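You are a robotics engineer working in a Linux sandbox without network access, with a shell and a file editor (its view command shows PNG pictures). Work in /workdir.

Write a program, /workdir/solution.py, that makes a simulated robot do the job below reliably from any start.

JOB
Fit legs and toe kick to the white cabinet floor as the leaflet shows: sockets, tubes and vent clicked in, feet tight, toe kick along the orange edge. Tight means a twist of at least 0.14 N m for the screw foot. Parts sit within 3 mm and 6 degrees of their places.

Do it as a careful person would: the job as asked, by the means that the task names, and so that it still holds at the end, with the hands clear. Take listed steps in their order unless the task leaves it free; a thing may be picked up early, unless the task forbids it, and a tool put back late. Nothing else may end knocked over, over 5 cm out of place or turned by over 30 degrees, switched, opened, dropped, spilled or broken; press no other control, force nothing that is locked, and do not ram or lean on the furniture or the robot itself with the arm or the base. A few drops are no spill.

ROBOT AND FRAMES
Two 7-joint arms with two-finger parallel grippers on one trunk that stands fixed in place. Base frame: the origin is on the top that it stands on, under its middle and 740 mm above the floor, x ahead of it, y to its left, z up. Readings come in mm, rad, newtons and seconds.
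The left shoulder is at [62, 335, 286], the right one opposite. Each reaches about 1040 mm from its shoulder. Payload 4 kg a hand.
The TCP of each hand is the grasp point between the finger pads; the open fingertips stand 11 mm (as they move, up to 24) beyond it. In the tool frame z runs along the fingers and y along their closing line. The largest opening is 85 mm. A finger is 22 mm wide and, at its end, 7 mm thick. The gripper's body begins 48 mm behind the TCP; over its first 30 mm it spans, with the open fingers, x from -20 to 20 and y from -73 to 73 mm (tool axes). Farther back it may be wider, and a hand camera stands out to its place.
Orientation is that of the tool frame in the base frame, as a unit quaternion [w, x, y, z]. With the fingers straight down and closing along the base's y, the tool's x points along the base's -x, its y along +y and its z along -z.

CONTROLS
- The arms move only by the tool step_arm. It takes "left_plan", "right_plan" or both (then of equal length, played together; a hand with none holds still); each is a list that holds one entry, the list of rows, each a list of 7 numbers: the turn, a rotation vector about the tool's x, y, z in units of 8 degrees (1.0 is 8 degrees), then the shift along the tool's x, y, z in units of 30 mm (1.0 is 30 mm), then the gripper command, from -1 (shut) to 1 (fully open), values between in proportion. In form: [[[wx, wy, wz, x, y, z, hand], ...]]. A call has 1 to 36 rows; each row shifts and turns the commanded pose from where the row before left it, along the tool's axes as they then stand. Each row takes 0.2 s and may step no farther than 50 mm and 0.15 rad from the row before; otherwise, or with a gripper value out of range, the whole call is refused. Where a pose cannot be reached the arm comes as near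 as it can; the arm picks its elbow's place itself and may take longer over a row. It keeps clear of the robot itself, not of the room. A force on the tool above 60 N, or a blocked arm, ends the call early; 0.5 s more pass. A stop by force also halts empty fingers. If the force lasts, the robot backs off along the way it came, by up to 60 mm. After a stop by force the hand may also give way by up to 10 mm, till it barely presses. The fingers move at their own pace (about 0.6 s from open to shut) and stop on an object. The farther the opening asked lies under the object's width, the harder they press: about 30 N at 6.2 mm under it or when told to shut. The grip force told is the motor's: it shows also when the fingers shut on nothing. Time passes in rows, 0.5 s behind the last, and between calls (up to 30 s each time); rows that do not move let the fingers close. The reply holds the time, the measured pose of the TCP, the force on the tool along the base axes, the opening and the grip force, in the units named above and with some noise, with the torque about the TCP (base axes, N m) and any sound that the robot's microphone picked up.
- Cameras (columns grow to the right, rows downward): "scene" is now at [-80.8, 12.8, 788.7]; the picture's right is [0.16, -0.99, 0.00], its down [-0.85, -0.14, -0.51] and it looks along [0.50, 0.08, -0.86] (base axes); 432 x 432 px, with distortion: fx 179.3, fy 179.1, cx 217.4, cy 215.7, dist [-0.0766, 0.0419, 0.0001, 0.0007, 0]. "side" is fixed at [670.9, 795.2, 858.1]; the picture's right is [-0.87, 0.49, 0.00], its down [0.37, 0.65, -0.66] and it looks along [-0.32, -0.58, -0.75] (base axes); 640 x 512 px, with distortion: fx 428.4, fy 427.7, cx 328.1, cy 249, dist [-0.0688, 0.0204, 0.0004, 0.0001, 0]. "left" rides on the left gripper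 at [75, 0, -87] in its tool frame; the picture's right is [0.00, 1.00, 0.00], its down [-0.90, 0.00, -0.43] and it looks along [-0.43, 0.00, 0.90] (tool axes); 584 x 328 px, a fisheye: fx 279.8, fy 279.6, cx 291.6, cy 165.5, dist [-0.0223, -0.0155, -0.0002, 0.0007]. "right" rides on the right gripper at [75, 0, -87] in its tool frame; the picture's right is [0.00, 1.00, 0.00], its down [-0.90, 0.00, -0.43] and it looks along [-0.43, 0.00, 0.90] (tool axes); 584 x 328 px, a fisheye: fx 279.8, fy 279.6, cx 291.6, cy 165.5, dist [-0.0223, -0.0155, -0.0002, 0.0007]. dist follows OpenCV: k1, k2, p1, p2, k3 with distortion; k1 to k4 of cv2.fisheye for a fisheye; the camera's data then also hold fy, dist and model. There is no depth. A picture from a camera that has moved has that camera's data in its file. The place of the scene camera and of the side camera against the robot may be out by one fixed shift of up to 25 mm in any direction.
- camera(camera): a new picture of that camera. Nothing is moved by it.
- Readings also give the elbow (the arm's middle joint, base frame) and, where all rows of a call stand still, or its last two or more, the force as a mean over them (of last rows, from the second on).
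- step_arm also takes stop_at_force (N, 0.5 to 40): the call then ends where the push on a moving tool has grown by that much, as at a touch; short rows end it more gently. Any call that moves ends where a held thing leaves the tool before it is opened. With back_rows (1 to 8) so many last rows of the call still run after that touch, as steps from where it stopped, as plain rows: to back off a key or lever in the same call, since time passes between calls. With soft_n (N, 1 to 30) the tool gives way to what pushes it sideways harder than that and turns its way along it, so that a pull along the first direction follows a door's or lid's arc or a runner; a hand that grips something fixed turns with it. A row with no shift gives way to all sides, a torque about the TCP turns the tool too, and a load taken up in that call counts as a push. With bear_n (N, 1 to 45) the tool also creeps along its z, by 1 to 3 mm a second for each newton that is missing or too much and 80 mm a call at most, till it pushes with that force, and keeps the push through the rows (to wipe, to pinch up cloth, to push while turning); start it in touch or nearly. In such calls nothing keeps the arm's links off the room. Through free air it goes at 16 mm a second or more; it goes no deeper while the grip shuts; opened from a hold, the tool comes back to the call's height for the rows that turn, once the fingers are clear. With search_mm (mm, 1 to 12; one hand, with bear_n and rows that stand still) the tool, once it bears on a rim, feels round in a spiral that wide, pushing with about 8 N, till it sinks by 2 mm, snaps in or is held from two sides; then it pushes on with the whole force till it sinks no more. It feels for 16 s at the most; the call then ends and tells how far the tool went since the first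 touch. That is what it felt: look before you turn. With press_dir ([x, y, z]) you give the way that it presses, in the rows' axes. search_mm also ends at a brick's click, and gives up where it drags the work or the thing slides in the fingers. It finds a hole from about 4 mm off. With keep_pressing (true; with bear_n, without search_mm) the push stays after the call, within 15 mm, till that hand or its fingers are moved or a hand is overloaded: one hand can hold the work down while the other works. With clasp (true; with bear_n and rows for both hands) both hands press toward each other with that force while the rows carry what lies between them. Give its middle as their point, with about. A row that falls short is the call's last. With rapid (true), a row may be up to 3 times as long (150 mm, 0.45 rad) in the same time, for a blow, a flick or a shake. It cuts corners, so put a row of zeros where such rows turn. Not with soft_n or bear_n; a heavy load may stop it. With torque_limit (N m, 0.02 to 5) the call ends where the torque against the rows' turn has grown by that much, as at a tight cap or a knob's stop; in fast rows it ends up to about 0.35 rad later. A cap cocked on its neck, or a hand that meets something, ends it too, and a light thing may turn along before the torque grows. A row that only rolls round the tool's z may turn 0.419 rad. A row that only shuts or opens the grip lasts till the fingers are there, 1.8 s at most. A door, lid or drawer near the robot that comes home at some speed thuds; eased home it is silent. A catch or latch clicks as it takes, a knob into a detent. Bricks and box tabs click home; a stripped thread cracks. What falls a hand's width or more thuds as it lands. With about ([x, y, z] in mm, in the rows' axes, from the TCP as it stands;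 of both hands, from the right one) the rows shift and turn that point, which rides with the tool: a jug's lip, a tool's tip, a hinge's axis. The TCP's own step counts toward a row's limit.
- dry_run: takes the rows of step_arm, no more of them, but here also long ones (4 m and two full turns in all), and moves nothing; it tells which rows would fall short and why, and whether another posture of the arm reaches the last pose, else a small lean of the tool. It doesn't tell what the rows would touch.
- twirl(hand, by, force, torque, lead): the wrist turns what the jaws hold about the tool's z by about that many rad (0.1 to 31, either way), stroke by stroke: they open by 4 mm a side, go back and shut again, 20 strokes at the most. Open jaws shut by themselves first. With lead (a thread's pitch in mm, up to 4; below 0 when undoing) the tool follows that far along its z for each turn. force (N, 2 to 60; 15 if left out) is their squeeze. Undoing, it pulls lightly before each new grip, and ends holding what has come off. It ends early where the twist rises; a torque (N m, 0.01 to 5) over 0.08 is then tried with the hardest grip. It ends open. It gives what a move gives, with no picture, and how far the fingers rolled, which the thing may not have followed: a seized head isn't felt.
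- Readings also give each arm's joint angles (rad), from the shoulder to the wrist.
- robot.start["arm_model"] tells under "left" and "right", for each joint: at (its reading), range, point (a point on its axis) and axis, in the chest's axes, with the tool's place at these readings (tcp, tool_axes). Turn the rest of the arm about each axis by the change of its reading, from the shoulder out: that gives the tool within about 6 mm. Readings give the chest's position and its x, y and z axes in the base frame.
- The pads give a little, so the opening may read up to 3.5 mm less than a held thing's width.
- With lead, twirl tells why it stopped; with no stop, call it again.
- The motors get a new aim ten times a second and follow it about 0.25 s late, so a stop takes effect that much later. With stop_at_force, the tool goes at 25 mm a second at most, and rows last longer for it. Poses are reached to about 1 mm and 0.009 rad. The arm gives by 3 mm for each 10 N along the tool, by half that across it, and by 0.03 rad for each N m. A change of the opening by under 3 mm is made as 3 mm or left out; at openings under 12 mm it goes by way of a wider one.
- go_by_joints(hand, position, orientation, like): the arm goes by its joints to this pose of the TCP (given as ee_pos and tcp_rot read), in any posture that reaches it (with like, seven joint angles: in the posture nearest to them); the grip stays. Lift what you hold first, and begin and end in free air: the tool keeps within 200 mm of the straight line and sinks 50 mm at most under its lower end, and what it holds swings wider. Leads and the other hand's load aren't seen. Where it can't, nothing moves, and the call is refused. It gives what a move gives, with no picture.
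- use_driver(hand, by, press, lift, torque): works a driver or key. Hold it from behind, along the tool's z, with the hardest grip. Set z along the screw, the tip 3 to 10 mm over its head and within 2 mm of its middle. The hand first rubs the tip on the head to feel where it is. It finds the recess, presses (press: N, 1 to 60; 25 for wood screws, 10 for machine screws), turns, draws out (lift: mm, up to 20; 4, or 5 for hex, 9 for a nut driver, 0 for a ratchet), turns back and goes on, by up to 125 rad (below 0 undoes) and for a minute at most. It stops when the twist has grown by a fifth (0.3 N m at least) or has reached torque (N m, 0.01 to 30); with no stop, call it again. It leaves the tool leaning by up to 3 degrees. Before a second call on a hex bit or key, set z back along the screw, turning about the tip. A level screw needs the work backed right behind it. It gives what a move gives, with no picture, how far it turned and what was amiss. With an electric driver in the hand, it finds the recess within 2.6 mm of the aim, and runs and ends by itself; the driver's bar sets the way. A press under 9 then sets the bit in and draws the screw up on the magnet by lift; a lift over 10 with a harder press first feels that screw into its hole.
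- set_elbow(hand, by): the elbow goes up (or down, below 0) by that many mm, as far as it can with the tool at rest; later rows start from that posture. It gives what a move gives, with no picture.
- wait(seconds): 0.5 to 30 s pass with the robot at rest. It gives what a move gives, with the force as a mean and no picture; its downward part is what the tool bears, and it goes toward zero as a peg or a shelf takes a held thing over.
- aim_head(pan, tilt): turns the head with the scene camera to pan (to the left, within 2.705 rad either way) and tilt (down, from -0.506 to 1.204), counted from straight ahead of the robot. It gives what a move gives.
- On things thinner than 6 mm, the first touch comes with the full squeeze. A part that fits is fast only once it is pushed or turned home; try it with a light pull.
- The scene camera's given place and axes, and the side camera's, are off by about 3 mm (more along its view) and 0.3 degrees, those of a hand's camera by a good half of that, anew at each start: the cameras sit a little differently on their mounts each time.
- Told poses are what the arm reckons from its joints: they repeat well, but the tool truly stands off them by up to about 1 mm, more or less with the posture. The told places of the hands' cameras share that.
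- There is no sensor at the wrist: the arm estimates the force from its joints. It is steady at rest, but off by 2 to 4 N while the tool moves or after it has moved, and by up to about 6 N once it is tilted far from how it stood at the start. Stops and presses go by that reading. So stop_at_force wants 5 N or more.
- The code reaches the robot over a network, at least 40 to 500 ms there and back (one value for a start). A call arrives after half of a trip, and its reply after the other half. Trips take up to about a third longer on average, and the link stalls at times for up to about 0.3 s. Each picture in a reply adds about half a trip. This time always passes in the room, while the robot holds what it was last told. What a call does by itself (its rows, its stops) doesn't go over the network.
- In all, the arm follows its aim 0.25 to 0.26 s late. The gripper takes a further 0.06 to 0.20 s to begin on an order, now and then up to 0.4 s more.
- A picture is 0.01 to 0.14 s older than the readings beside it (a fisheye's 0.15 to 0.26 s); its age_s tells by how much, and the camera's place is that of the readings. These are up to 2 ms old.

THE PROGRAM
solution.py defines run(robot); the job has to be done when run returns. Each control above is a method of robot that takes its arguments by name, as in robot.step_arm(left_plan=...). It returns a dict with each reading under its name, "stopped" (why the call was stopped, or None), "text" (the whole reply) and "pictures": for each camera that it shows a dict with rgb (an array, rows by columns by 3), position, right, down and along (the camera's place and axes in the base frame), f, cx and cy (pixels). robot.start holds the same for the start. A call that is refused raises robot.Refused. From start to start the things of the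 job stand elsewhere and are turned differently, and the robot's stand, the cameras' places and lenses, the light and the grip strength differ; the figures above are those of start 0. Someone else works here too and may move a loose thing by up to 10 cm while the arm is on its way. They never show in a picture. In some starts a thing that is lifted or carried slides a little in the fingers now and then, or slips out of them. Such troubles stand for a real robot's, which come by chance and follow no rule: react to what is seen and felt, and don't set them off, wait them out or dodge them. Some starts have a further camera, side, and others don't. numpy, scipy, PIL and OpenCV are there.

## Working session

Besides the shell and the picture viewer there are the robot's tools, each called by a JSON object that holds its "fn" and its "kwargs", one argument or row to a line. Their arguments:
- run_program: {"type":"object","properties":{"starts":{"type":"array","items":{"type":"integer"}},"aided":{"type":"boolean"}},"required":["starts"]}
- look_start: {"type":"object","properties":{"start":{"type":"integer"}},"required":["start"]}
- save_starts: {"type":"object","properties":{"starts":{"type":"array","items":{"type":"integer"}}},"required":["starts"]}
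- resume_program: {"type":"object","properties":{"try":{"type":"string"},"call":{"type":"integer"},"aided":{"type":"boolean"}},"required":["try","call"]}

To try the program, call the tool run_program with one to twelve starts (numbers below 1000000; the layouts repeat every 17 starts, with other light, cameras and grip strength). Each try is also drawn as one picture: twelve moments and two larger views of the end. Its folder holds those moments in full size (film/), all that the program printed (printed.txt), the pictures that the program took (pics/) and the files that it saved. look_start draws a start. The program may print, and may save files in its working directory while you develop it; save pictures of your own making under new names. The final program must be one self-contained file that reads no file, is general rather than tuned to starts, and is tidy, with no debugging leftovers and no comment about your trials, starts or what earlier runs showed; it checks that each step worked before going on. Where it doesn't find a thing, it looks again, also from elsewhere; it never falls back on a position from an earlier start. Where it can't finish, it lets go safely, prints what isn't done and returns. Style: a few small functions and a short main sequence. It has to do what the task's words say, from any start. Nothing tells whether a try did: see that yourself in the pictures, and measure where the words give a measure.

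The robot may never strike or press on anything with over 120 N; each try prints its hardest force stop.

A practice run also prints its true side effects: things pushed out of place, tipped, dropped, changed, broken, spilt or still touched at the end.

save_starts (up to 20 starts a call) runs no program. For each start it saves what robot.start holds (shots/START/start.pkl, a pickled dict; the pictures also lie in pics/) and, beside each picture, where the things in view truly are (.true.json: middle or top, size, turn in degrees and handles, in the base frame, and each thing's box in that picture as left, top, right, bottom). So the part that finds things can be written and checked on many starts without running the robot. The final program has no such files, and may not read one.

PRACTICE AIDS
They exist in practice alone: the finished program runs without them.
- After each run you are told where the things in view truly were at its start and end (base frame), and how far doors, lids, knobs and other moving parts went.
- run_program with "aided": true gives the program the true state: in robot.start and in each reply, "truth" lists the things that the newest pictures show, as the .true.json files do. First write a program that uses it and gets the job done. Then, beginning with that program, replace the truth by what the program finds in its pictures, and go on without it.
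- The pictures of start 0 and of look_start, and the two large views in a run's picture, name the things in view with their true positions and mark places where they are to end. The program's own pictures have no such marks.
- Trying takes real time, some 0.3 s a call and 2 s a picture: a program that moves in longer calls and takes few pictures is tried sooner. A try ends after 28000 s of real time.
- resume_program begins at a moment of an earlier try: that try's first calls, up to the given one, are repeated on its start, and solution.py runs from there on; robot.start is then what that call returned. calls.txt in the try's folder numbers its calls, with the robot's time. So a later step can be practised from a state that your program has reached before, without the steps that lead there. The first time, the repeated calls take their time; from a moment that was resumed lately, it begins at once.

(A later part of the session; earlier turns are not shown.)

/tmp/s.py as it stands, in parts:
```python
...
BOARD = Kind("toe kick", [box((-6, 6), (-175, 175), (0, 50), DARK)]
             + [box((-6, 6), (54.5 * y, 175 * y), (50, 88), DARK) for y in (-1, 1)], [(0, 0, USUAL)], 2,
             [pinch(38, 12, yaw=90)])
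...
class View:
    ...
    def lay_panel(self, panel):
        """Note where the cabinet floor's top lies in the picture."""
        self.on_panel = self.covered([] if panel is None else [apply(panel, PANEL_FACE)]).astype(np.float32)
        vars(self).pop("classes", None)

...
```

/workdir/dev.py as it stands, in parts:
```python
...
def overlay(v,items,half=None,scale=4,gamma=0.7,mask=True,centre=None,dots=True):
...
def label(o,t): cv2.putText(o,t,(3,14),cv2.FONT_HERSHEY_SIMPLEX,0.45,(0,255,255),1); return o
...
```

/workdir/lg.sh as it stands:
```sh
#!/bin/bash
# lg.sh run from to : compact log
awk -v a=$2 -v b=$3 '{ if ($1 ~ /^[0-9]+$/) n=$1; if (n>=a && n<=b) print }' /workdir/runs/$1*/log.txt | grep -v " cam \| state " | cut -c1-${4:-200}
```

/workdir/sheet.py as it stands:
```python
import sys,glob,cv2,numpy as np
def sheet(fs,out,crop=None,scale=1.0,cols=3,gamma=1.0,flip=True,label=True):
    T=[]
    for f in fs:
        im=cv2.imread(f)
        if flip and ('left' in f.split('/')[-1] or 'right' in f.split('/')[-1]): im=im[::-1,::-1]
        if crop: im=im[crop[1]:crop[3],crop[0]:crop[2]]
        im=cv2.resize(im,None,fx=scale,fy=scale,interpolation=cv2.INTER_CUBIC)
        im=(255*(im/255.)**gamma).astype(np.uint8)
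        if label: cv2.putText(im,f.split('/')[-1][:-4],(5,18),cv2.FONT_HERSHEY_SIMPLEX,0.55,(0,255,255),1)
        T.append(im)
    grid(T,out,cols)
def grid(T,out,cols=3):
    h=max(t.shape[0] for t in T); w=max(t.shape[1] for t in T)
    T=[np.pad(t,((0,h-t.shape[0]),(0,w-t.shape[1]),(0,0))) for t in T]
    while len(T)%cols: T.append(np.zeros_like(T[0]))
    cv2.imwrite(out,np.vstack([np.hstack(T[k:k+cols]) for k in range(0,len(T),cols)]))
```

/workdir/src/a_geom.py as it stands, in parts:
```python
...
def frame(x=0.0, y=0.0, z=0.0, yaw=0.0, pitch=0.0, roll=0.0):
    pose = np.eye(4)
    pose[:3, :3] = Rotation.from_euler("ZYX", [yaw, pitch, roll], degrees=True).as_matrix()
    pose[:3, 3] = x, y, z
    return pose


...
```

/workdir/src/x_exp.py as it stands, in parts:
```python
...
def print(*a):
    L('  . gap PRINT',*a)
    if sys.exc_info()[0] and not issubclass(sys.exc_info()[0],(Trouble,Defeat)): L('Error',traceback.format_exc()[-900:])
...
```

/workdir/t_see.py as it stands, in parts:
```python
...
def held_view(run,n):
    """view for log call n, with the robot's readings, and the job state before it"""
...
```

```bash
cd /workdir && ls runs/026_start46/state_5* runs/026_start11/state_6* runs/026_start91/state_5*; grep -n "cam\|state" runs/026_start46/log.txt | awk -F: '$1>0' | sed -n '/5[23][0-9] cam/,/54[0-9] cam/p' | head -20; ./lg.sh 026_start46 470 535 170 | grep -v "fit_held\|chamfer"
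```

```text
runs/026_start11/state_609.pk
runs/026_start11/state_632.pk
runs/026_start11/state_64.pk
runs/026_start11/state_641.pk
runs/026_start11/state_651.pk
runs/026_start11/state_682.pk
runs/026_start46/state_505.pk
runs/026_start46/state_517.pk
runs/026_start46/state_526.pk
runs/026_start46/state_538.pk
runs/026_start46/state_557.pk
runs/026_start46/state_56.pk
runs/026_start46/state_567.pk
runs/026_start46/state_576.pk
runs/026_start91/state_507.pk
runs/026_start91/state_519.pk
runs/026_start91/state_530.pk
runs/026_start91/state_541.pk
runs/026_start91/state_551.pk
runs/026_start91/state_56.pk
runs/026_start91/state_572.pk
runs/026_start91/state_581.pk
runs/026_start91/state_590.pk
725:520 cam right
731:526 cam right
733:  . state 526
740:533 cam right
745:538 cam right
749:  . state 538
752:541 cam right
470 1441 step r (143.4,30.6,104.2) F(0,0,-0) w12.1  
471 1443 step r (143.5,31.4,103.8) F(-1,-4,22) w12.1 bear=22 
472 1446 step r (143.9,33.4,96.1) F(-3,-3,36) w11.6 bear=36 
  !! TROUBLE the vent did not click
  . gap snap_in (0.4,5.8,25.4) clicks 0
  . gap PRINT Trying again: the vent did not click.
473 1450 step r (143.8,31.3,169.2) F(-0,1,-2) w11.6  
474 1458 go_b r (180.5,22.8,225.7) F(1,3,-1) w11.6  
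  . fit_resting 0.32 d(0.2,0.3,0.0) cabinet floor(240.0,14.3,9.0) yaw-7.1 up1.00 T(1.0,-0.7,0.0) y-97.0 t0 
  . fit_resting 0.32 d(0.2,0.3,0.0) cabinet floor(240.0,14.3,9.0) yaw-7.1 up1.00 T(1.0,-0.7,0.0) y-97.0 t0 
  . measure_board gap measured (-98.7,5.4,21.7)  clip(-71.5,-123.6,32.0) y-1 t0  clip(-68.7,124.6,32.0) y-1 t0 board(-98.1,11.1,66.0) y-1 t0 [14s]
  . destination vent(434.0,-76.0,19.0) yaw-135.0 up-1.00 final=False q(0.6,0.6,-0.0,1.8,-0.0,0.8,1.8) [5s]
477 1469 go_b r (433.4,-74.7,106.8) F(-1,-0,-2) w11.6  
480 1473 step r (433.9,-75.7,51.4) F(-0,1,-1) w11.6 stop=8 
481 1476 step r (433.6,-74.8,36.8) F(0,1,-1) w11.6 stop=6 
482 1477 step r (433.6,-74.7,36.8) F(0,1,-1) w22.4  
483 1479 step r (433.3,-75.1,107.0) F(-0,0,-1) w22.4  
  . gap after toe kick(142.7,32.0,65.7) yaw-7.1 up1.00 T(-0.3,-6.0,-0.3) y82.0 t0
  . choose 5.3 right vent(434.0,-76.0,19.0) yaw-135.0 up-1.00 fit=False w12 toolz(0.35,-0.35,-0.87) hold(-0,7,9) [5s]
486 1486 step r (433.2,-75.0,106.6) F(-0,1,-1) w22.4  
487 1490 go_b r (428.7,-70.8,148.8) F(-1,0,-0) w22.4  
488 1491 go_b r (428.8,-70.1,98.8) F(-2,-0,-1) w22.4  
  . fit_resting 0.56 d(2.5,-0.6,-0.0) vent(436.5,-76.6,19.0) yaw-135.6 up-1.00 
491 1496 step r (430.5,-71.6,28.6) F(-2,-0,-1) w22.4 stop=12 
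492 1497 step r (431.0,-71.4,29.0) F(-2,-0,-0) w12.1  
493 1500 step r (431.5,-71.4,98.5) F(-2,-1,-2) w12.1  
  . destination vent(434.0,-76.0,60.5) yaw-135.0 up0.00 final=False q(0.1,1.0,0.0,1.4,-0.7,1.6,2.6) [5s]
496 1509 go_b r (431.3,-71.4,298.6) F(-1,-0,-1) w12.1  
497 1515 go_b r (440.5,-82.1,140.8) F(3,4,-4) w12.1  
500 1519 step r (440.8,-82.2,86.1) F(3,4,-3) w12.1 stop=8 
501 1522 step r (440.4,-82.2,72.2) F(3,4,-1) w12.1 stop=6 
502 1523 step r (440.4,-82.3,72.1) F(3,4,-3) w21.9  
503 1525 step r (441.0,-82.4,140.5) F(3,4,-3) w21.9  
  . gap after toe kick(142.7,32.0,65.7) yaw-7.1 up1.00 T(-0.3,-6.0,-0.3) y82.0 t0
  . choose 1.9 right vent(434.0,-76.0,60.5) yaw-135.0 up0.00 fit=True w12 toolz(0.61,-0.61,-0.50) hold(-0,10,39) 
506 1528 step r (441.0,-82.4,140.1) F(3,4,-3) w21.9  
507 1530 go_b r (441.0,-82.3,251.0) F(4,4,-3) w21.9  
508 1538 go_b r (337.5,-146.0,171.8) F(0,2,1) w21.9  
509 1545 go_b r (419.3,-61.8,250.2) F(-2,-0,-2) w21.9  
510 1547 go_b r (420.2,-61.5,140.0) F(-3,-1,-2) w21.9  
  . fit_resting 0.82 d(0.7,0.1,0.0) vent(434.7,-75.9,60.5) yaw-134.9 up0.00 
513 1552 step r (419.6,-61.6,70.5) F(-2,-1,-1) w21.9 stop=12 
514 1553 step r (419.4,-61.7,70.5) F(-2,-1,-0) w12.1  
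515 1556 step r (420.1,-62.3,141.5) F(-2,-0,-3) w12.1  
  . destination vent(434.0,-76.0,60.5) yaw-135.0 up0.00 final=False q(1.2,0.9,-0.0,1.7,0.9,1.3,-2.6) [5s]
518 1564 go_b r (419.9,-61.2,139.7) F(-2,0,-2) w12.1  
521 1568 step r (419.4,-61.5,86.0) F(-2,-0,-0) w12.1 stop=8 
522 1570 step r (418.9,-60.8,70.5) F(-1,-1,-1) w12.1 stop=6 
523 1572 step r (419.1,-60.7,69.3) F(-2,-1,-1) w21.9  
524 1574 step r (419.1,-61.5,139.8) F(-2,-1,-2) w21.9  
  . gap after toe kick(142.7,32.0,65.7) yaw-7.1 up1.00 T(-0.3,-6.0,-0.3) y82.0 t0
  . choose 1.9 right vent(434.0,-76.0,60.5) yaw-135.0 up0.00 fit=True w12 toolz(-0.61,0.61,-0.50) hold(0,-10,39) 
527 1577 step r (419.2,-61.4,139.2) F(-3,-1,-2) w21.9  
528 1578 go_b r (419.3,-61.9,249.8) F(-2,-2,-1) w21.9  
529 1586 go_b r (341.4,-147.4,171.5) F(0,2,1) w21.9  
530 1594 go_b r (448.3,-90.2,250.4) F(3,4,-3) w21.9  
531 1596 go_b r (448.3,-90.5,140.4) F(3,5,-4) w21.9  
  . fit_resting 0.82 d(-1.3,0.7,-0.0) vent(432.8,-75.2,60.5) yaw-134.8 up0.00 
534 1601 step r (447.5,-89.5,69.6) F(4,3,-3) w21.9 stop=12 
535 1602 step r (447.6,-89.6,69.9) F(4,3,-2) w12.1  
```

```bash
cd /workdir && for d in runs/02[3-6]*; do awk -v r=${d##*/} '{ if ($1 ~ /^[0-9]+$/) n=$1 } /measure_board/{ s=$0; m=$5; sub(/.*board\(/,"(",s); print r, n, m, s}' $d/log.txt; done | cut -c1-110 > /tmp/mb.txt; wc -l /tmp/mb.txt; python3 - <<'E'
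import re
for l in open('/tmp/mb.txt'):
    v=re.findall(r'\(([-\d.,]+)\)',l)
    if len(v)<2: continue
    a,b=[[float(x) for x in s.split(',')] for s in v[:2]]
    print(l.split()[0],l.split()[1],'%.1f %.1f'%(a[0]-b[0],a[1]-b[1]),'true',b,'<<<' if abs(a[1]-b[1])>1.5 else '')
E
cat dev.py
```

```text
121 /tmp/mb.txt
023_start42 486 -0.3 0.3 true [-98.0, 1.7, 66.0] 
023_start42 497 -0.3 0.7 true [-98.0, -0.3, 66.0] 
023_start48 392 -0.2 -0.6 true [-98.1, 2.3, 66.0] 
023_start48 406 0.0 -0.6 true [-99.0, 0.3, 66.0] 
023_start48 475 -0.9 -0.6 true [-98.1, 5.3, 66.0] 
023_start48 513 -1.0 -0.4 true [-98.1, 6.3, 66.0] 
023_start48 524 -0.4 -0.2 true [-99.0, 0.3, 66.0] 
024_start26 897 -1.0 0.0 true [-97.0, -0.3, 66.0] 
024_start26 923 -1.1 -0.6 true [-97.0, 3.7, 66.0] 
024_start26 934 -1.2 -0.4 true [-97.0, 0.7, 66.0] 
025_start35 515 -0.8 -0.5 true [-97.4, 0.5, 66.0] 
025_start35 565 -1.0 -0.3 true [-97.4, 0.5, 66.0] 
025_start35 644 -1.0 0.7 true [-97.4, 0.5, 66.0] 
025_start35 731 -1.1 -0.6 true [-97.4, 0.5, 66.0] 
025_start35 782 1.1 -1.4 true [-99.9, 6.3, 66.0] 
025_start35 793 0.4 -0.8 true [-99.5, 1.3, 66.0] 
025_start36 694 -1.4 -1.5 true [-97.0, 2.8, 66.0] 
025_start36 722 -1.3 -1.2 true [-97.2, 0.8, 66.0] 
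025_start37 471 -1.0 0.4 true [-97.0, -1.3, 66.0] 
025_start37 583 -1.1 0.7 true [-97.1, -3.3, 66.0] 
025_start37 718 -1.0 1.7 true [-97.1, -3.3, 66.0] <<<
025_start37 744 -1.1 1.0 true [-97.1, -3.3, 66.0] 
025_start37 827 -1.1 0.9 true [-97.1, -3.3, 66.0] 
025_start37 901 -1.2 1.0 true [-97.1, -3.3, 66.0] 
025_start37 979 -1.1 0.6 true [-97.1, -3.3, 66.0] 
025_start37 1003 -1.1 0.8 true [-97.1, -3.3, 66.0] 
025_start37 1077 -1.2 0.8 true [-97.1, -3.3, 66.0] 
025_start37 1178 -1.2 0.9 true [-97.1, -3.3, 66.0] 
025_start37 1192 -1.2 0.9 true [-97.1, -3.3, 66.0] 
025_start61 691 -0.2 -0.8 true [-98.0, 1.4, 66.0] 
025_start61 820 -0.4 -0.1 true [-98.0, 0.4, 66.0] 
025_start74 761 -1.4 1.4 true [-98.2, -1.6, 66.0] 
025_start74 764 -1.8 1.2 true [-98.2, -1.6, 66.0] 
025_start74 809 -1.2 1.6 true [-98.2, -1.6, 66.0] <<<
025_start74 854 -1.0 1.5 true [-98.2, -1.6, 66.0] 
025_start74 897 -0.9 1.4 true [-98.2, -1.6, 66.0] 
025_start74 942 -0.9 1.4 true [-98.2, -1.6, 66.0] 
025_start74 987 -0.9 1.5 true [-98.2, -1.6, 66.0] 
025_start74 1030 -1.0 1.4 true [-98.2, -1.6, 66.0] 
025_start74 1075 -1.0 1.4 true [-98.2, -1.6, 66.0] 
025_start74 1120 -0.9 1.5 true [-98.2, -1.6, 66.0] 
025_start74 1184 -0.9 0.9 true [-98.2, -1.6, 66.0] 
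025_start74 1253 -0.9 0.8 true [-98.2, -1.6, 66.0] 
025_start74 1314 -0.8 0.7 true [-98.2, -1.6, 66.0] 
025_start74 1368 -0.8 0.7 true [-98.2, -1.6, 66.0] 
025_start74 1424 -0.8 0.7 true [-98.2, -1.6, 66.0] 
025_start74 1495 -0.8 0.7 true [-98.2, -1.6, 66.0] 
025_start74 1549 -0.7 0.7 true [-98.2, -1.6, 66.0] 
025_start74 1618 -0.8 0.8 true [-98.2, -1.6, 66.0] 
025_start74 1680 -0.7 0.6 true [-98.2, -1.6, 66.0] 
025_start74 1745 -0.7 0.7 true [-98.2, -1.6, 66.0] 
025_start74 1810 -0.7 0.6 true [-98.2, -1.6, 66.0] 
025_start74 1893 -0.8 1.3 true [-98.2, -1.6, 66.0] 
025_start74 1928 -0.9 1.8 true [-98.2, -1.6, 66.0] <<<
025_start74 1942 -0.9 1.5 true [-98.2, -1.6, 66.0] 
025_start74 1967 -0.9 1.0 true [-98.2, -1.6, 66.0] 
025_start74 2096 -0.9 0.9 true [-98.2, -1.6, 66.0] 
026_start11 476 0.6 1.5 true [-99.0, -1.5, 66.0] 
026_start11 542 -1.0 0.8 true [-97.7, -10.4, 66.0] 
026_start11 632 -0.9 0.6 true [-98.6, -14.4, 66.0] 
026_start11 670 -1.1 0.5 true [-98.5, -15.4, 66.0] 
026_start11 681 -0.6 0.6 true [-99.0, -0.5, 66.0] 
026_start14 393 -0.2 -0.3 true [-98.1, 1.6, 66.0] 
026_start14 396 -0.5 -0.1 true [-98.1, 1.6, 66.0] 
026_start14 484 -0.6 6.8 true [-98.1, 1.6, 66.0] <<<
026_start14 537 -1.2 0.1 true [-97.3, 5.6, 66.0] 
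026_start14 572 -0.6 -0.2 true [-98.3, 6.6, 66.0] 
026_start14 583 -0.2 0.2 true [-99.1, 0.5, 66.0] 
026_start15 439 0.1 0.6 true [-98.2, -0.9, 66.0] 
026_start15 464 0.0 0.6 true [-98.1, -1.8, 66.0] 
026_start16 470 -0.2 -1.2 true [-97.6, 2.5, 66.0] 
026_start16 498 0.4 -0.4 true [-98.4, 0.4, 66.0] 
026_start34 506 -0.7 11.9 true [-97.8, -3.7, 66.0] <<<
026_start34 517 -0.3 0.7 true [-98.2, -12.8, 66.0] 
026_start34 528 -0.6 0.9 true [-97.3, -0.8, 66.0] 
026_start34 628 -1.6 0.7 true [-96.3, -0.9, 66.0] 
026_start38 546 0.3 0.2 true [-99.2, 0.8, 66.0] 
026_start38 614 0.0 -0.1 true [-99.3, 3.8, 66.0] 
026_start38 625 -0.6 0.8 true [-99.1, -0.2, 66.0] 
026_start39 459 -0.3 1.7 true [-97.1, 0.6, 66.0] <<<
026_start39 470 -0.6 2.0 true [-97.0, -1.4, 66.0] <<<
026_start39 530 -0.7 1.4 true [-97.0, -1.4, 66.0] 
026_start39 598 -0.7 1.3 true [-97.0, -1.4, 66.0] 
026_start39 671 -0.7 1.2 true [-97.0, -1.4, 66.0] 
026_start39 748 -0.8 1.1 true [-97.0, -1.4, 66.0] 
026_start39 782 -0.8 1.0 true [-97.0, -1.4, 66.0] 
026_start39 806 -0.8 1.0 true [-97.0, -1.4, 66.0] 
026_start39 871 -0.8 1.3 true [-97.0, -1.4, 66.0] 
026_start39 951 -0.8 1.2 true [-97.0, -1.4, 66.0] 
026_start39 1019 -0.8 1.3 true [-97.0, -1.4, 66.0] 
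026_start39 1094 -0.8 1.2 true [-97.0, -1.4, 66.0] 
026_start39 1155 -0.8 1.2 true [-97.0, -1.4, 66.0] 
026_start39 1208 -0.7 1.2 true [-97.0, -1.4, 66.0] 
026_start39 1264 -0.7 1.2 true [-97.0, -1.4, 66.0] 
026_start39 1327 -0.7 1.3 true [-97.0, -1.4, 66.0] 
026_start39 1384 -0.7 1.2 true [-97.0, -1.4, 66.0] 
026_start39 1439 -0.7 1.3 true [-97.0, -1.4, 66.0] 
026_start39 1500 -0.7 1.3 true [-97.0, -1.4, 66.0] 
026_start39 1553 -0.7 1.2 true [-97.0, -1.4, 66.0] 
026_start39 1608 -0.8 1.3 true [-97.0, -1.4, 66.0] 
026_start43 597 -0.7 -0.7 true [-97.3, 2.2, 66.0] 
026_start43 608 -0.5 -0.3 true [-97.5, 0.2, 66.0] 
026_start43 635 -0.9 -0.9 true [-97.2, 3.2, 66.0] 
026_start43 646 -0.8 -1.2 true [-97.3, 2.2, 66.0] 
026_start46 394 1.2 -1.2 true [-98.9, 1.0, 79.0] 
026_start46 413 1.4 -1.3 true [-98.9, 1.0, 79.0] 
026_start46 439 1.4 -1.3 true [-98.9, 1.0, 79.0] 
026_start46 476 -0.6 -5.7 true [-98.1, 11.1, 66.0] <<<
026_start46 557 -1.2 -0.2 true [-97.7, 8.2, 66.0] 
026_start46 592 -0.1 -0.3 true [-99.0, 10.0, 66.0] 
026_start46 603 0.4 -0.4 true [-99.8, 0.8, 66.0] 
026_start64 446 -1.0 1.1 true [-97.0, -1.0, 66.0] 
026_start64 473 -0.3 1.0 true [-98.0, 0.0, 66.0] 
026_start8 457 -0.5 -0.5 true [-98.0, 1.4, 66.0] 
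026_start8 529 -0.4 0.1 true [-98.0, 1.4, 66.0] 
026_start8 540 -1.1 0.0 true [-97.0, 0.4, 66.0] 
026_start91 480 -1.7 0.7 true [-96.0, -0.4, 66.0] 
026_start91 572 -1.2 0.3 true [-96.8, -6.4, 66.0] 
026_start91 600 -1.1 0.8 true [-96.8, -6.4, 66.0] 
026_start91 635 -1.2 -0.1 true [-96.9, -3.4, 66.0] 
026_start91 646 0.6 0.2 true [-99.0, -0.5, 66.0] 
import os,json,glob,re,sys,pickle,numpy as np,cv2
src=''.join(open(f).read() for f in sorted(glob.glob('/workdir/src/[a-h]_*.py')))
open('/workdir/core.py','w').write(src)
from core import *
np.set_printoptions(precision=2,suppress=True,linewidth=170)
CAM=np.eye(4); CAM[:3,:3]=np.array([[0,1,0],[-0.9034,0,-0.4288],[-0.4288,0,0.9034]]).T; CAM[:3,3]=75,0,-87
def loadview(f,width=85):
    c=json.load(open(f[:-4]+'.json')); c['rgb']=cv2.imread(f)[...,::-1].copy()
    v=View(c,'left' if 'left' in f else 'right',[]); v.tool=v.pose@inv(CAM); v.name=f
    v.hidden=[apply(v.tool,c) for c in finger_clouds(width)]+[s.skin(20) for s in MAST]+[Round(50,0,0,345,ROBOT,60,y).skin(30) for y in (-330,330)]
    return v
def overlay(v,items,half=None,scale=4,gamma=0.7,mask=True,centre=None,dots=True):
    im=(255*(v.picture['rgb'][...,::-1]/255.)**gamma).astype(np.uint8)
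    k,p=items[0]; uv=v.project(apply(p,k.points)); c=(uv.min(0)+uv.max(0))/2 if centre is None else np.array(centre)
    if half is None: half=int(np.ptp(uv,axis=0).max()/2+12); scale=200/half
    M=np.array([[scale,0,scale*(half-c[0])],[0,scale,scale*(half-c[1])]],float); n=int(2*half*scale)
    o=cv2.warpAffine(im,M,(n,n),flags=cv2.INTER_CUBIC)
    if mask:
        m=cv2.warpAffine(v.free,M,(n,n)); cs,_=cv2.findContours((m>0.5).astype(np.uint8),cv2.RETR_LIST,cv2.CHAIN_APPROX_NONE); cv2.drawContours(o,cs,-1,(255,128,0),1)
    for k,p in items if dots else []:
        pts=outline(v,k,p)[0]
        for u in v.project(apply(p,pts))@M[:,:2].T+M[:,2]: cv2.circle(o,(int(round(u[0]*16)),int(round(u[1]*16))),20,(0,0,255),-1,cv2.LINE_AA,4)
    return o
def label(o,t): cv2.putText(o,t,(3,14),cv2.FONT_HERSHEY_SIMPLEX,0.45,(0,255,255),1); return o
from sheet import grid
KN={'cabinet floor':PANEL,'leg socket':SOCKET,'toe kick clip':CLIP,'leg tube':TUBE,'screw foot':FOOT,'toe kick board':BOARD}
def truething(t):
    k=KN.get(t['name'],VENT); x,y,z=t['centre']; yaw=t['yaw']; z0=t['foot_top_z'][0]; h=t['foot_top_z'][1]-z0
    if k is TUBE: r=k.rests[1 if h<40 else 0]
    elif k is VENT: r=k.rests[1 if h<30 else 0]
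    else: r=k.rests[0]
    return Thing(k,frame(x,y,z0,yaw+{PANEL:90,BOARD:90,VENT:90,CLIP:-90}.get(k,0))@r)
def truths(i):
    from truth import things
    return [truething(t) for t in things(i)]
```

```bash
cd /workdir && cat > t_mb.py <<'E'
from t_see import *
cases=[('026_start34',506),('026_start14',484),('026_start46',476),('026_start46',394),('026_start39',470),('026_start11',476)]
ims=[]
for run,n in cases:
    v,j=held_view(run,n); a=v.after or j
    b=dict(a.fitted).get(BOARD, frame(-98,0,21.7)); v.lay_panel(a.panel)
    o=overlay(v,[(BOARD,a.panel@b)],mask=True); ims.append(label(cv2.resize(o,(620,620)),f'{run} {n}'))
cv2.imwrite('v/a.png',np.vstack([np.hstack(ims[:3]),np.hstack(ims[3:])]))
E
python3 t_mb.py
```

```text
(no output)
```

View /workdir/v/a.png

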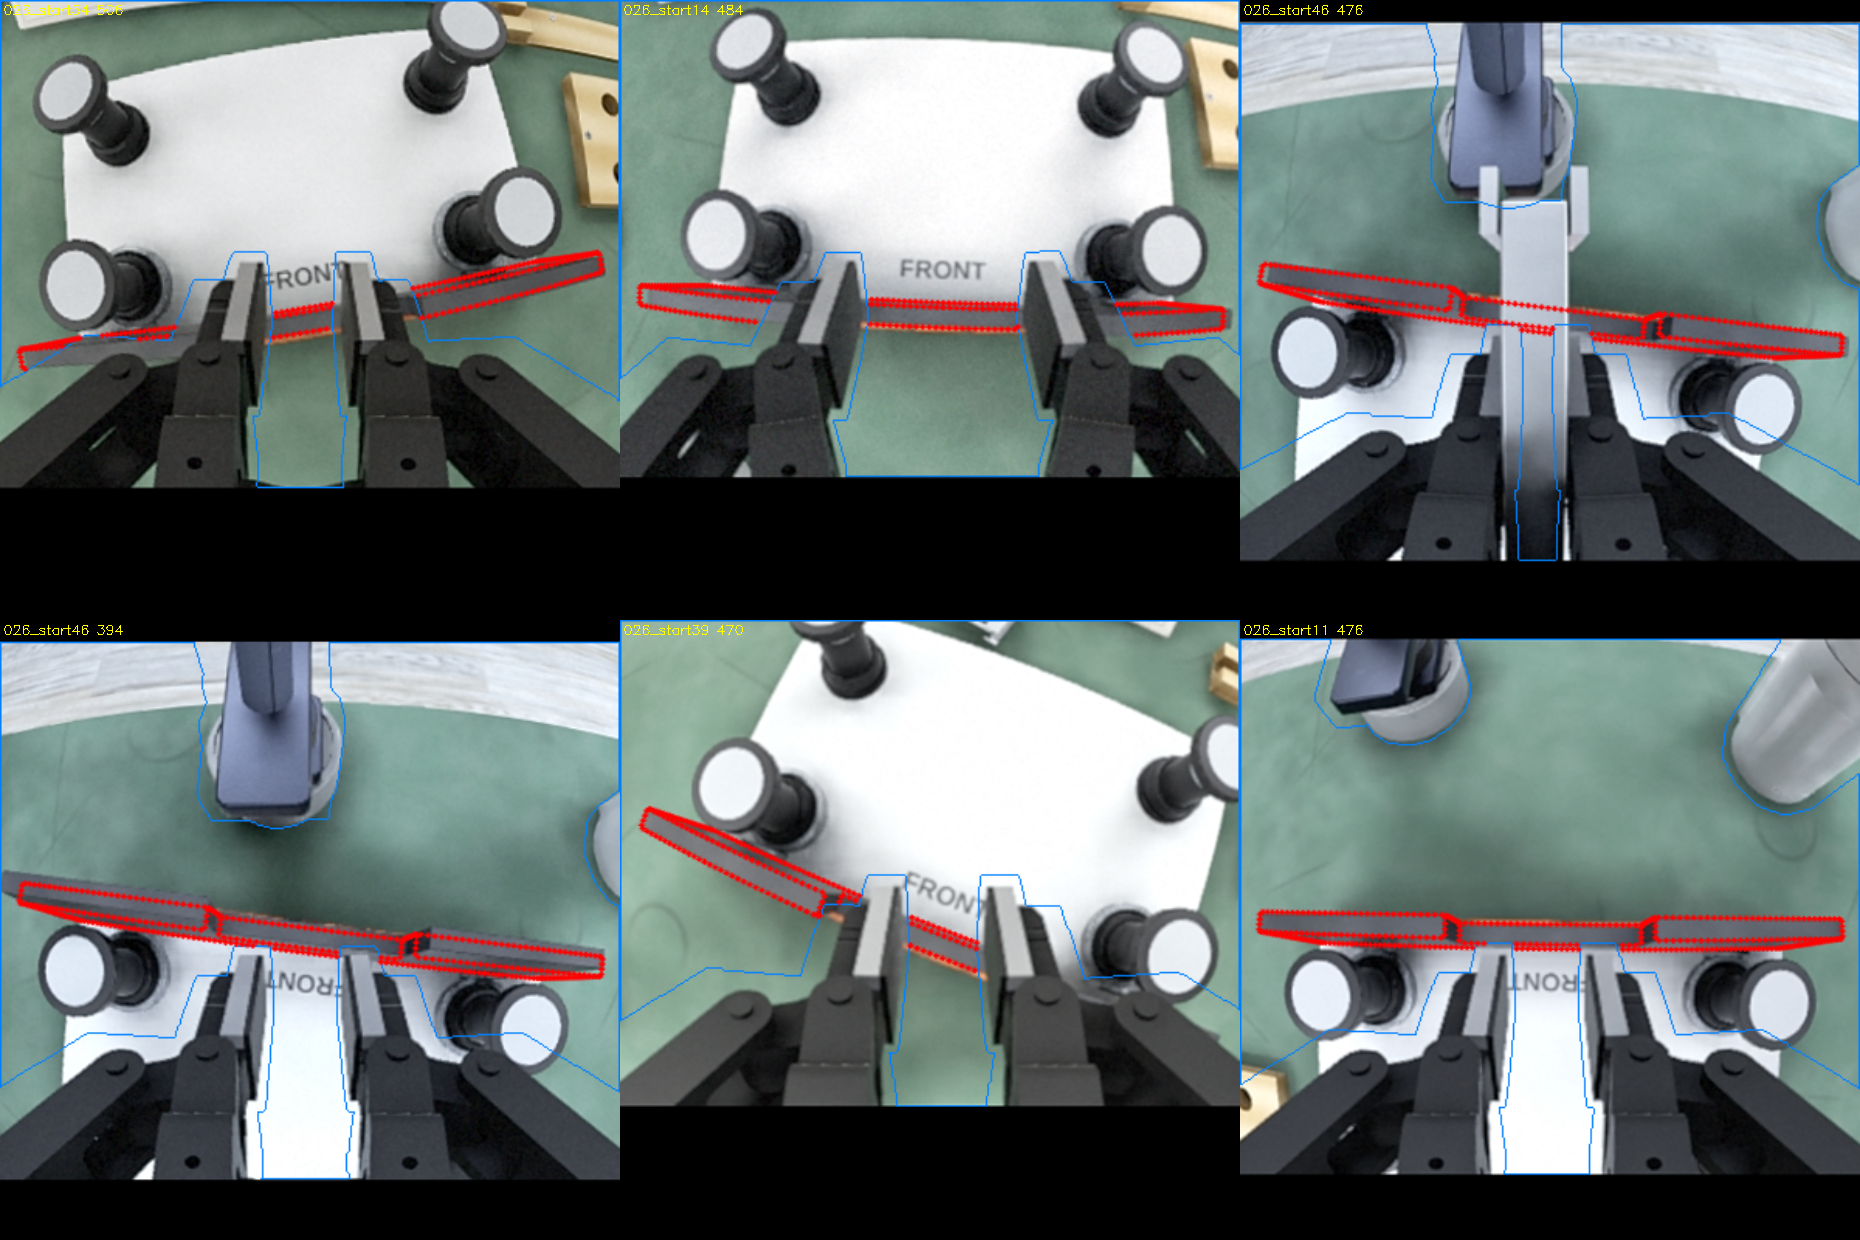

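```bash
cd /workdir && ./lg.sh 026_start46 368 394 200; grep -h "gap slip_on" runs/02[5-6]*/log.txt | awk '{print $4}' | tr '\n' ' '
```

```text
  . gap after foot(194.6,144.5,93.0) yaw-6.9 up1.00 T(-2.4,-1.5,-0.0) y-88.0 t0
  . choose 0.5 right toe kick(515.7,-269.9,50.7) yaw-0.1 up1.00 T(0.7,0.1,0.7) y-90.0 t0 fit=True w12 toolz(0.00,0.00,-1.00) hold(0,-0,53) 
370 1228 go_b l (178.9,603.6,340.3) F(1,-0,-1) w60.9  
371 1229 step r (180.2,-603.6,339.7) F(0,0,-0) w21.9  
372 1233 go_b r (515.9,-269.7,179.0) F(-0,0,-1) w21.9  
373 1234 go_b r (515.3,-270.4,129.3) F(-1,1,-0) w21.9  
  . fit_resting 0.89 d(-0.6,-1.1,0.0) toe kick(515.1,-271.0,50.7) yaw0.1 up1.00 T(0.1,-1.0,0.7) y-90.0 t0 
376 1239 step r (515.8,-270.1,59.0) F(1,-0,-0) w21.9 stop=12 
377 1241 step r (515.7,-269.9,59.0) F(-0,1,-1) w12.1  
378 1244 step r (515.4,-269.5,128.5) F(1,0,-2) w12.1  
  . fit_held 0.99 d(0.4,-0.7,0.4)(0.0,-0.7,-0.0) toe kick(516.2,-270.9,120.0) yaw0.0 up1.00 T(0.2,-1.9,0.0) y-90.0 t0 
  . fit_held 0.98 d(0.2,-0.7,0.4)(0.0,-0.8,-0.0) toe kick(516.2,-270.8,120.0) yaw0.0 up1.00 T(0.2,-1.8,-0.0) y-90.0 t0 
  . destination toe kick(140.8,25.1,65.7) yaw173.1 up1.00 final=True q(1.3,0.3,-0.0,2.0,-0.0,0.8,0.1) 
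381 1252 go_b r (141.4,23.6,254.3) F(0,1,-3) w12.1  
382 1254 go_b r (141.1,23.6,144.1) F(-1,0,-2) w12.1  
  . fit_held 0.87 d(-0.6,0.8,0.1)(0.0,-0.1,-0.0) toe kick(141.1,24.5,135.7) yaw172.9 up1.00 T(0.1,0.5,-0.3) y83.0 t1 
  . fit_held 0.89 d(-0.7,0.8,0.1)(0.0,-0.1,-0.0) toe kick(141.1,24.5,135.6) yaw172.9 up1.00 T(0.1,0.5,-0.4) y83.0 t1 
  . fit_resting 0.70 d(1.6,1.1,-0.0) cabinet floor(239.7,14.5,9.0) yaw-7.0 up1.00 T(0.7,-0.5,0.0) y-97.0 t0 
  . fit_resting 0.71 d(1.6,1.2,-0.0) cabinet floor(239.7,14.5,9.0) yaw-7.0 up1.00 T(0.7,-0.5,0.0) y-97.0 t0 
  . hover toe kick(140.4,25.3,135.7) yaw172.9 up1.00 T(-0.6,1.3,-0.3) y83.0 t1
385 1260 step r (143.2,24.4,102.0) F(1,1,-2) w12.1 stop=9 
386 1262 step r (143.8,24.4,88.2) F(-0,1,-2) w12.1 stop=9 stopp:row 10 (right): F
387 1265 step r (144.0,24.9,88.2) F(-1,-1,9) w12.1 bear=12 
  . gap slip_on (0.9,0.0,13.8) clicks 0
388 1266 step r (144.0,24.9,88.5) F(0,0,0) w22.4  
389 1268 step r (142.6,23.8,153.0) F(-1,1,-1) w22.4  
  . gap after toe kick(142.4,26.4,65.7) yaw-7.0 up1.00 T(1.4,-1.6,-13.3) y83.0 t6
392 1277 go_b r (180.5,23.4,225.8) F(1,2,-0) w22.4  
  . fit_resting 0.36 d(0.3,-0.1,0.0) cabinet floor(240.0,14.3,9.0) yaw-7.0 up1.00 T(1.0,-0.7,0.0) y-97.0 t0 
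  . fit_resting 0.36 d(0.3,-0.1,0.0) cabinet floor(240.0,14.3,9.0) yaw-7.0 up1.00 T(1.0,-0.7,0.0) y-97.0 t0 
  . measure_board gap measured (-97.7,-0.2,21.7)  clip(-70.2,-125.5,32.0) y0 t0  clip(-68.7,124.6,32.0) y0 t0 board(-98.9,1.0,79.0) y0 t6 [12s]
  . choose 0.2 right vent(438.9,186.1,19.0) yaw155.8 up1.00 fit=True w12 toolz(-0.00,-0.00,-1.00) hold(-0,0,37) 
(-0.0,0.1,0.2) (1.1,-0.7,0.4) (-0.5,-0.4,103.7) (0.3,0.4,0.1) (0.2,0.1,0.0) (2.2,-0.3,4.8) (0.7,0.4,2.9) (1.1,-0.4,0.6) (0.3,-0.3,-0.1) (0.5,-0.1,98.4) (0.3,-1.5,0.2) (-0.6,-0.2,0.3) (0.5,-0.1,0.1) (-0.5,-0.5,-0.2) (-0.5,0.8,-0.4) (0.1,-0.4,-0.2) (-0.2,-0.6,0.3) (-0.1,0.0,0.3) (-0.8,0.5,107.4) (-0.2,-1.0,106.9) (0.3,0.4,0.3) (0.3,-0.6,0.2) (-0.0,0.1,-0.2) (-0.4,-0.7,0.8) (-0.3,-0.4,0.5) (0.3,-0.8,-0.2) (0.2,0.5,0.1) (-0.5,-0.5,0.2) (0.8,0.2,1.3) (-0.3,-1.5,4.7) (0.2,-0.0,0.6) (0.9,-0.5,0.2) (0.4,0.2,-1.2) (-1.9,-0.1,0.6) (0.1,-0.3,-0.0) (-0.4,-0.9,-1.3) (-0.4,-0.1,-0.0) (-0.2,0.4,0.1) (-0.3,-0.0,0.6) (0.2,0.2,0.3) (-0.1,-0.1,-0.1) (1.0,0.9,0.3) (-0.7,0.1,0.1) (-1.6,0.0,0.1) (-0.3,0.3,0.8) (-0.1,-0.3,0.1) (0.2,-0.1,-0.1) (0.9,0.0,13.8) (0.0,-0.0,-0.0) (-0.6,0.2,0.0) (1.1,1.0,0.4) (0.2,0.1,0.3) (0.2,0.3,-0.2) (0.4,0.1,-1.1) (-0.0,-0.1,-0.0) (-0.3,0.4,0.4) (0.1,0.1,-0.2) 
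```

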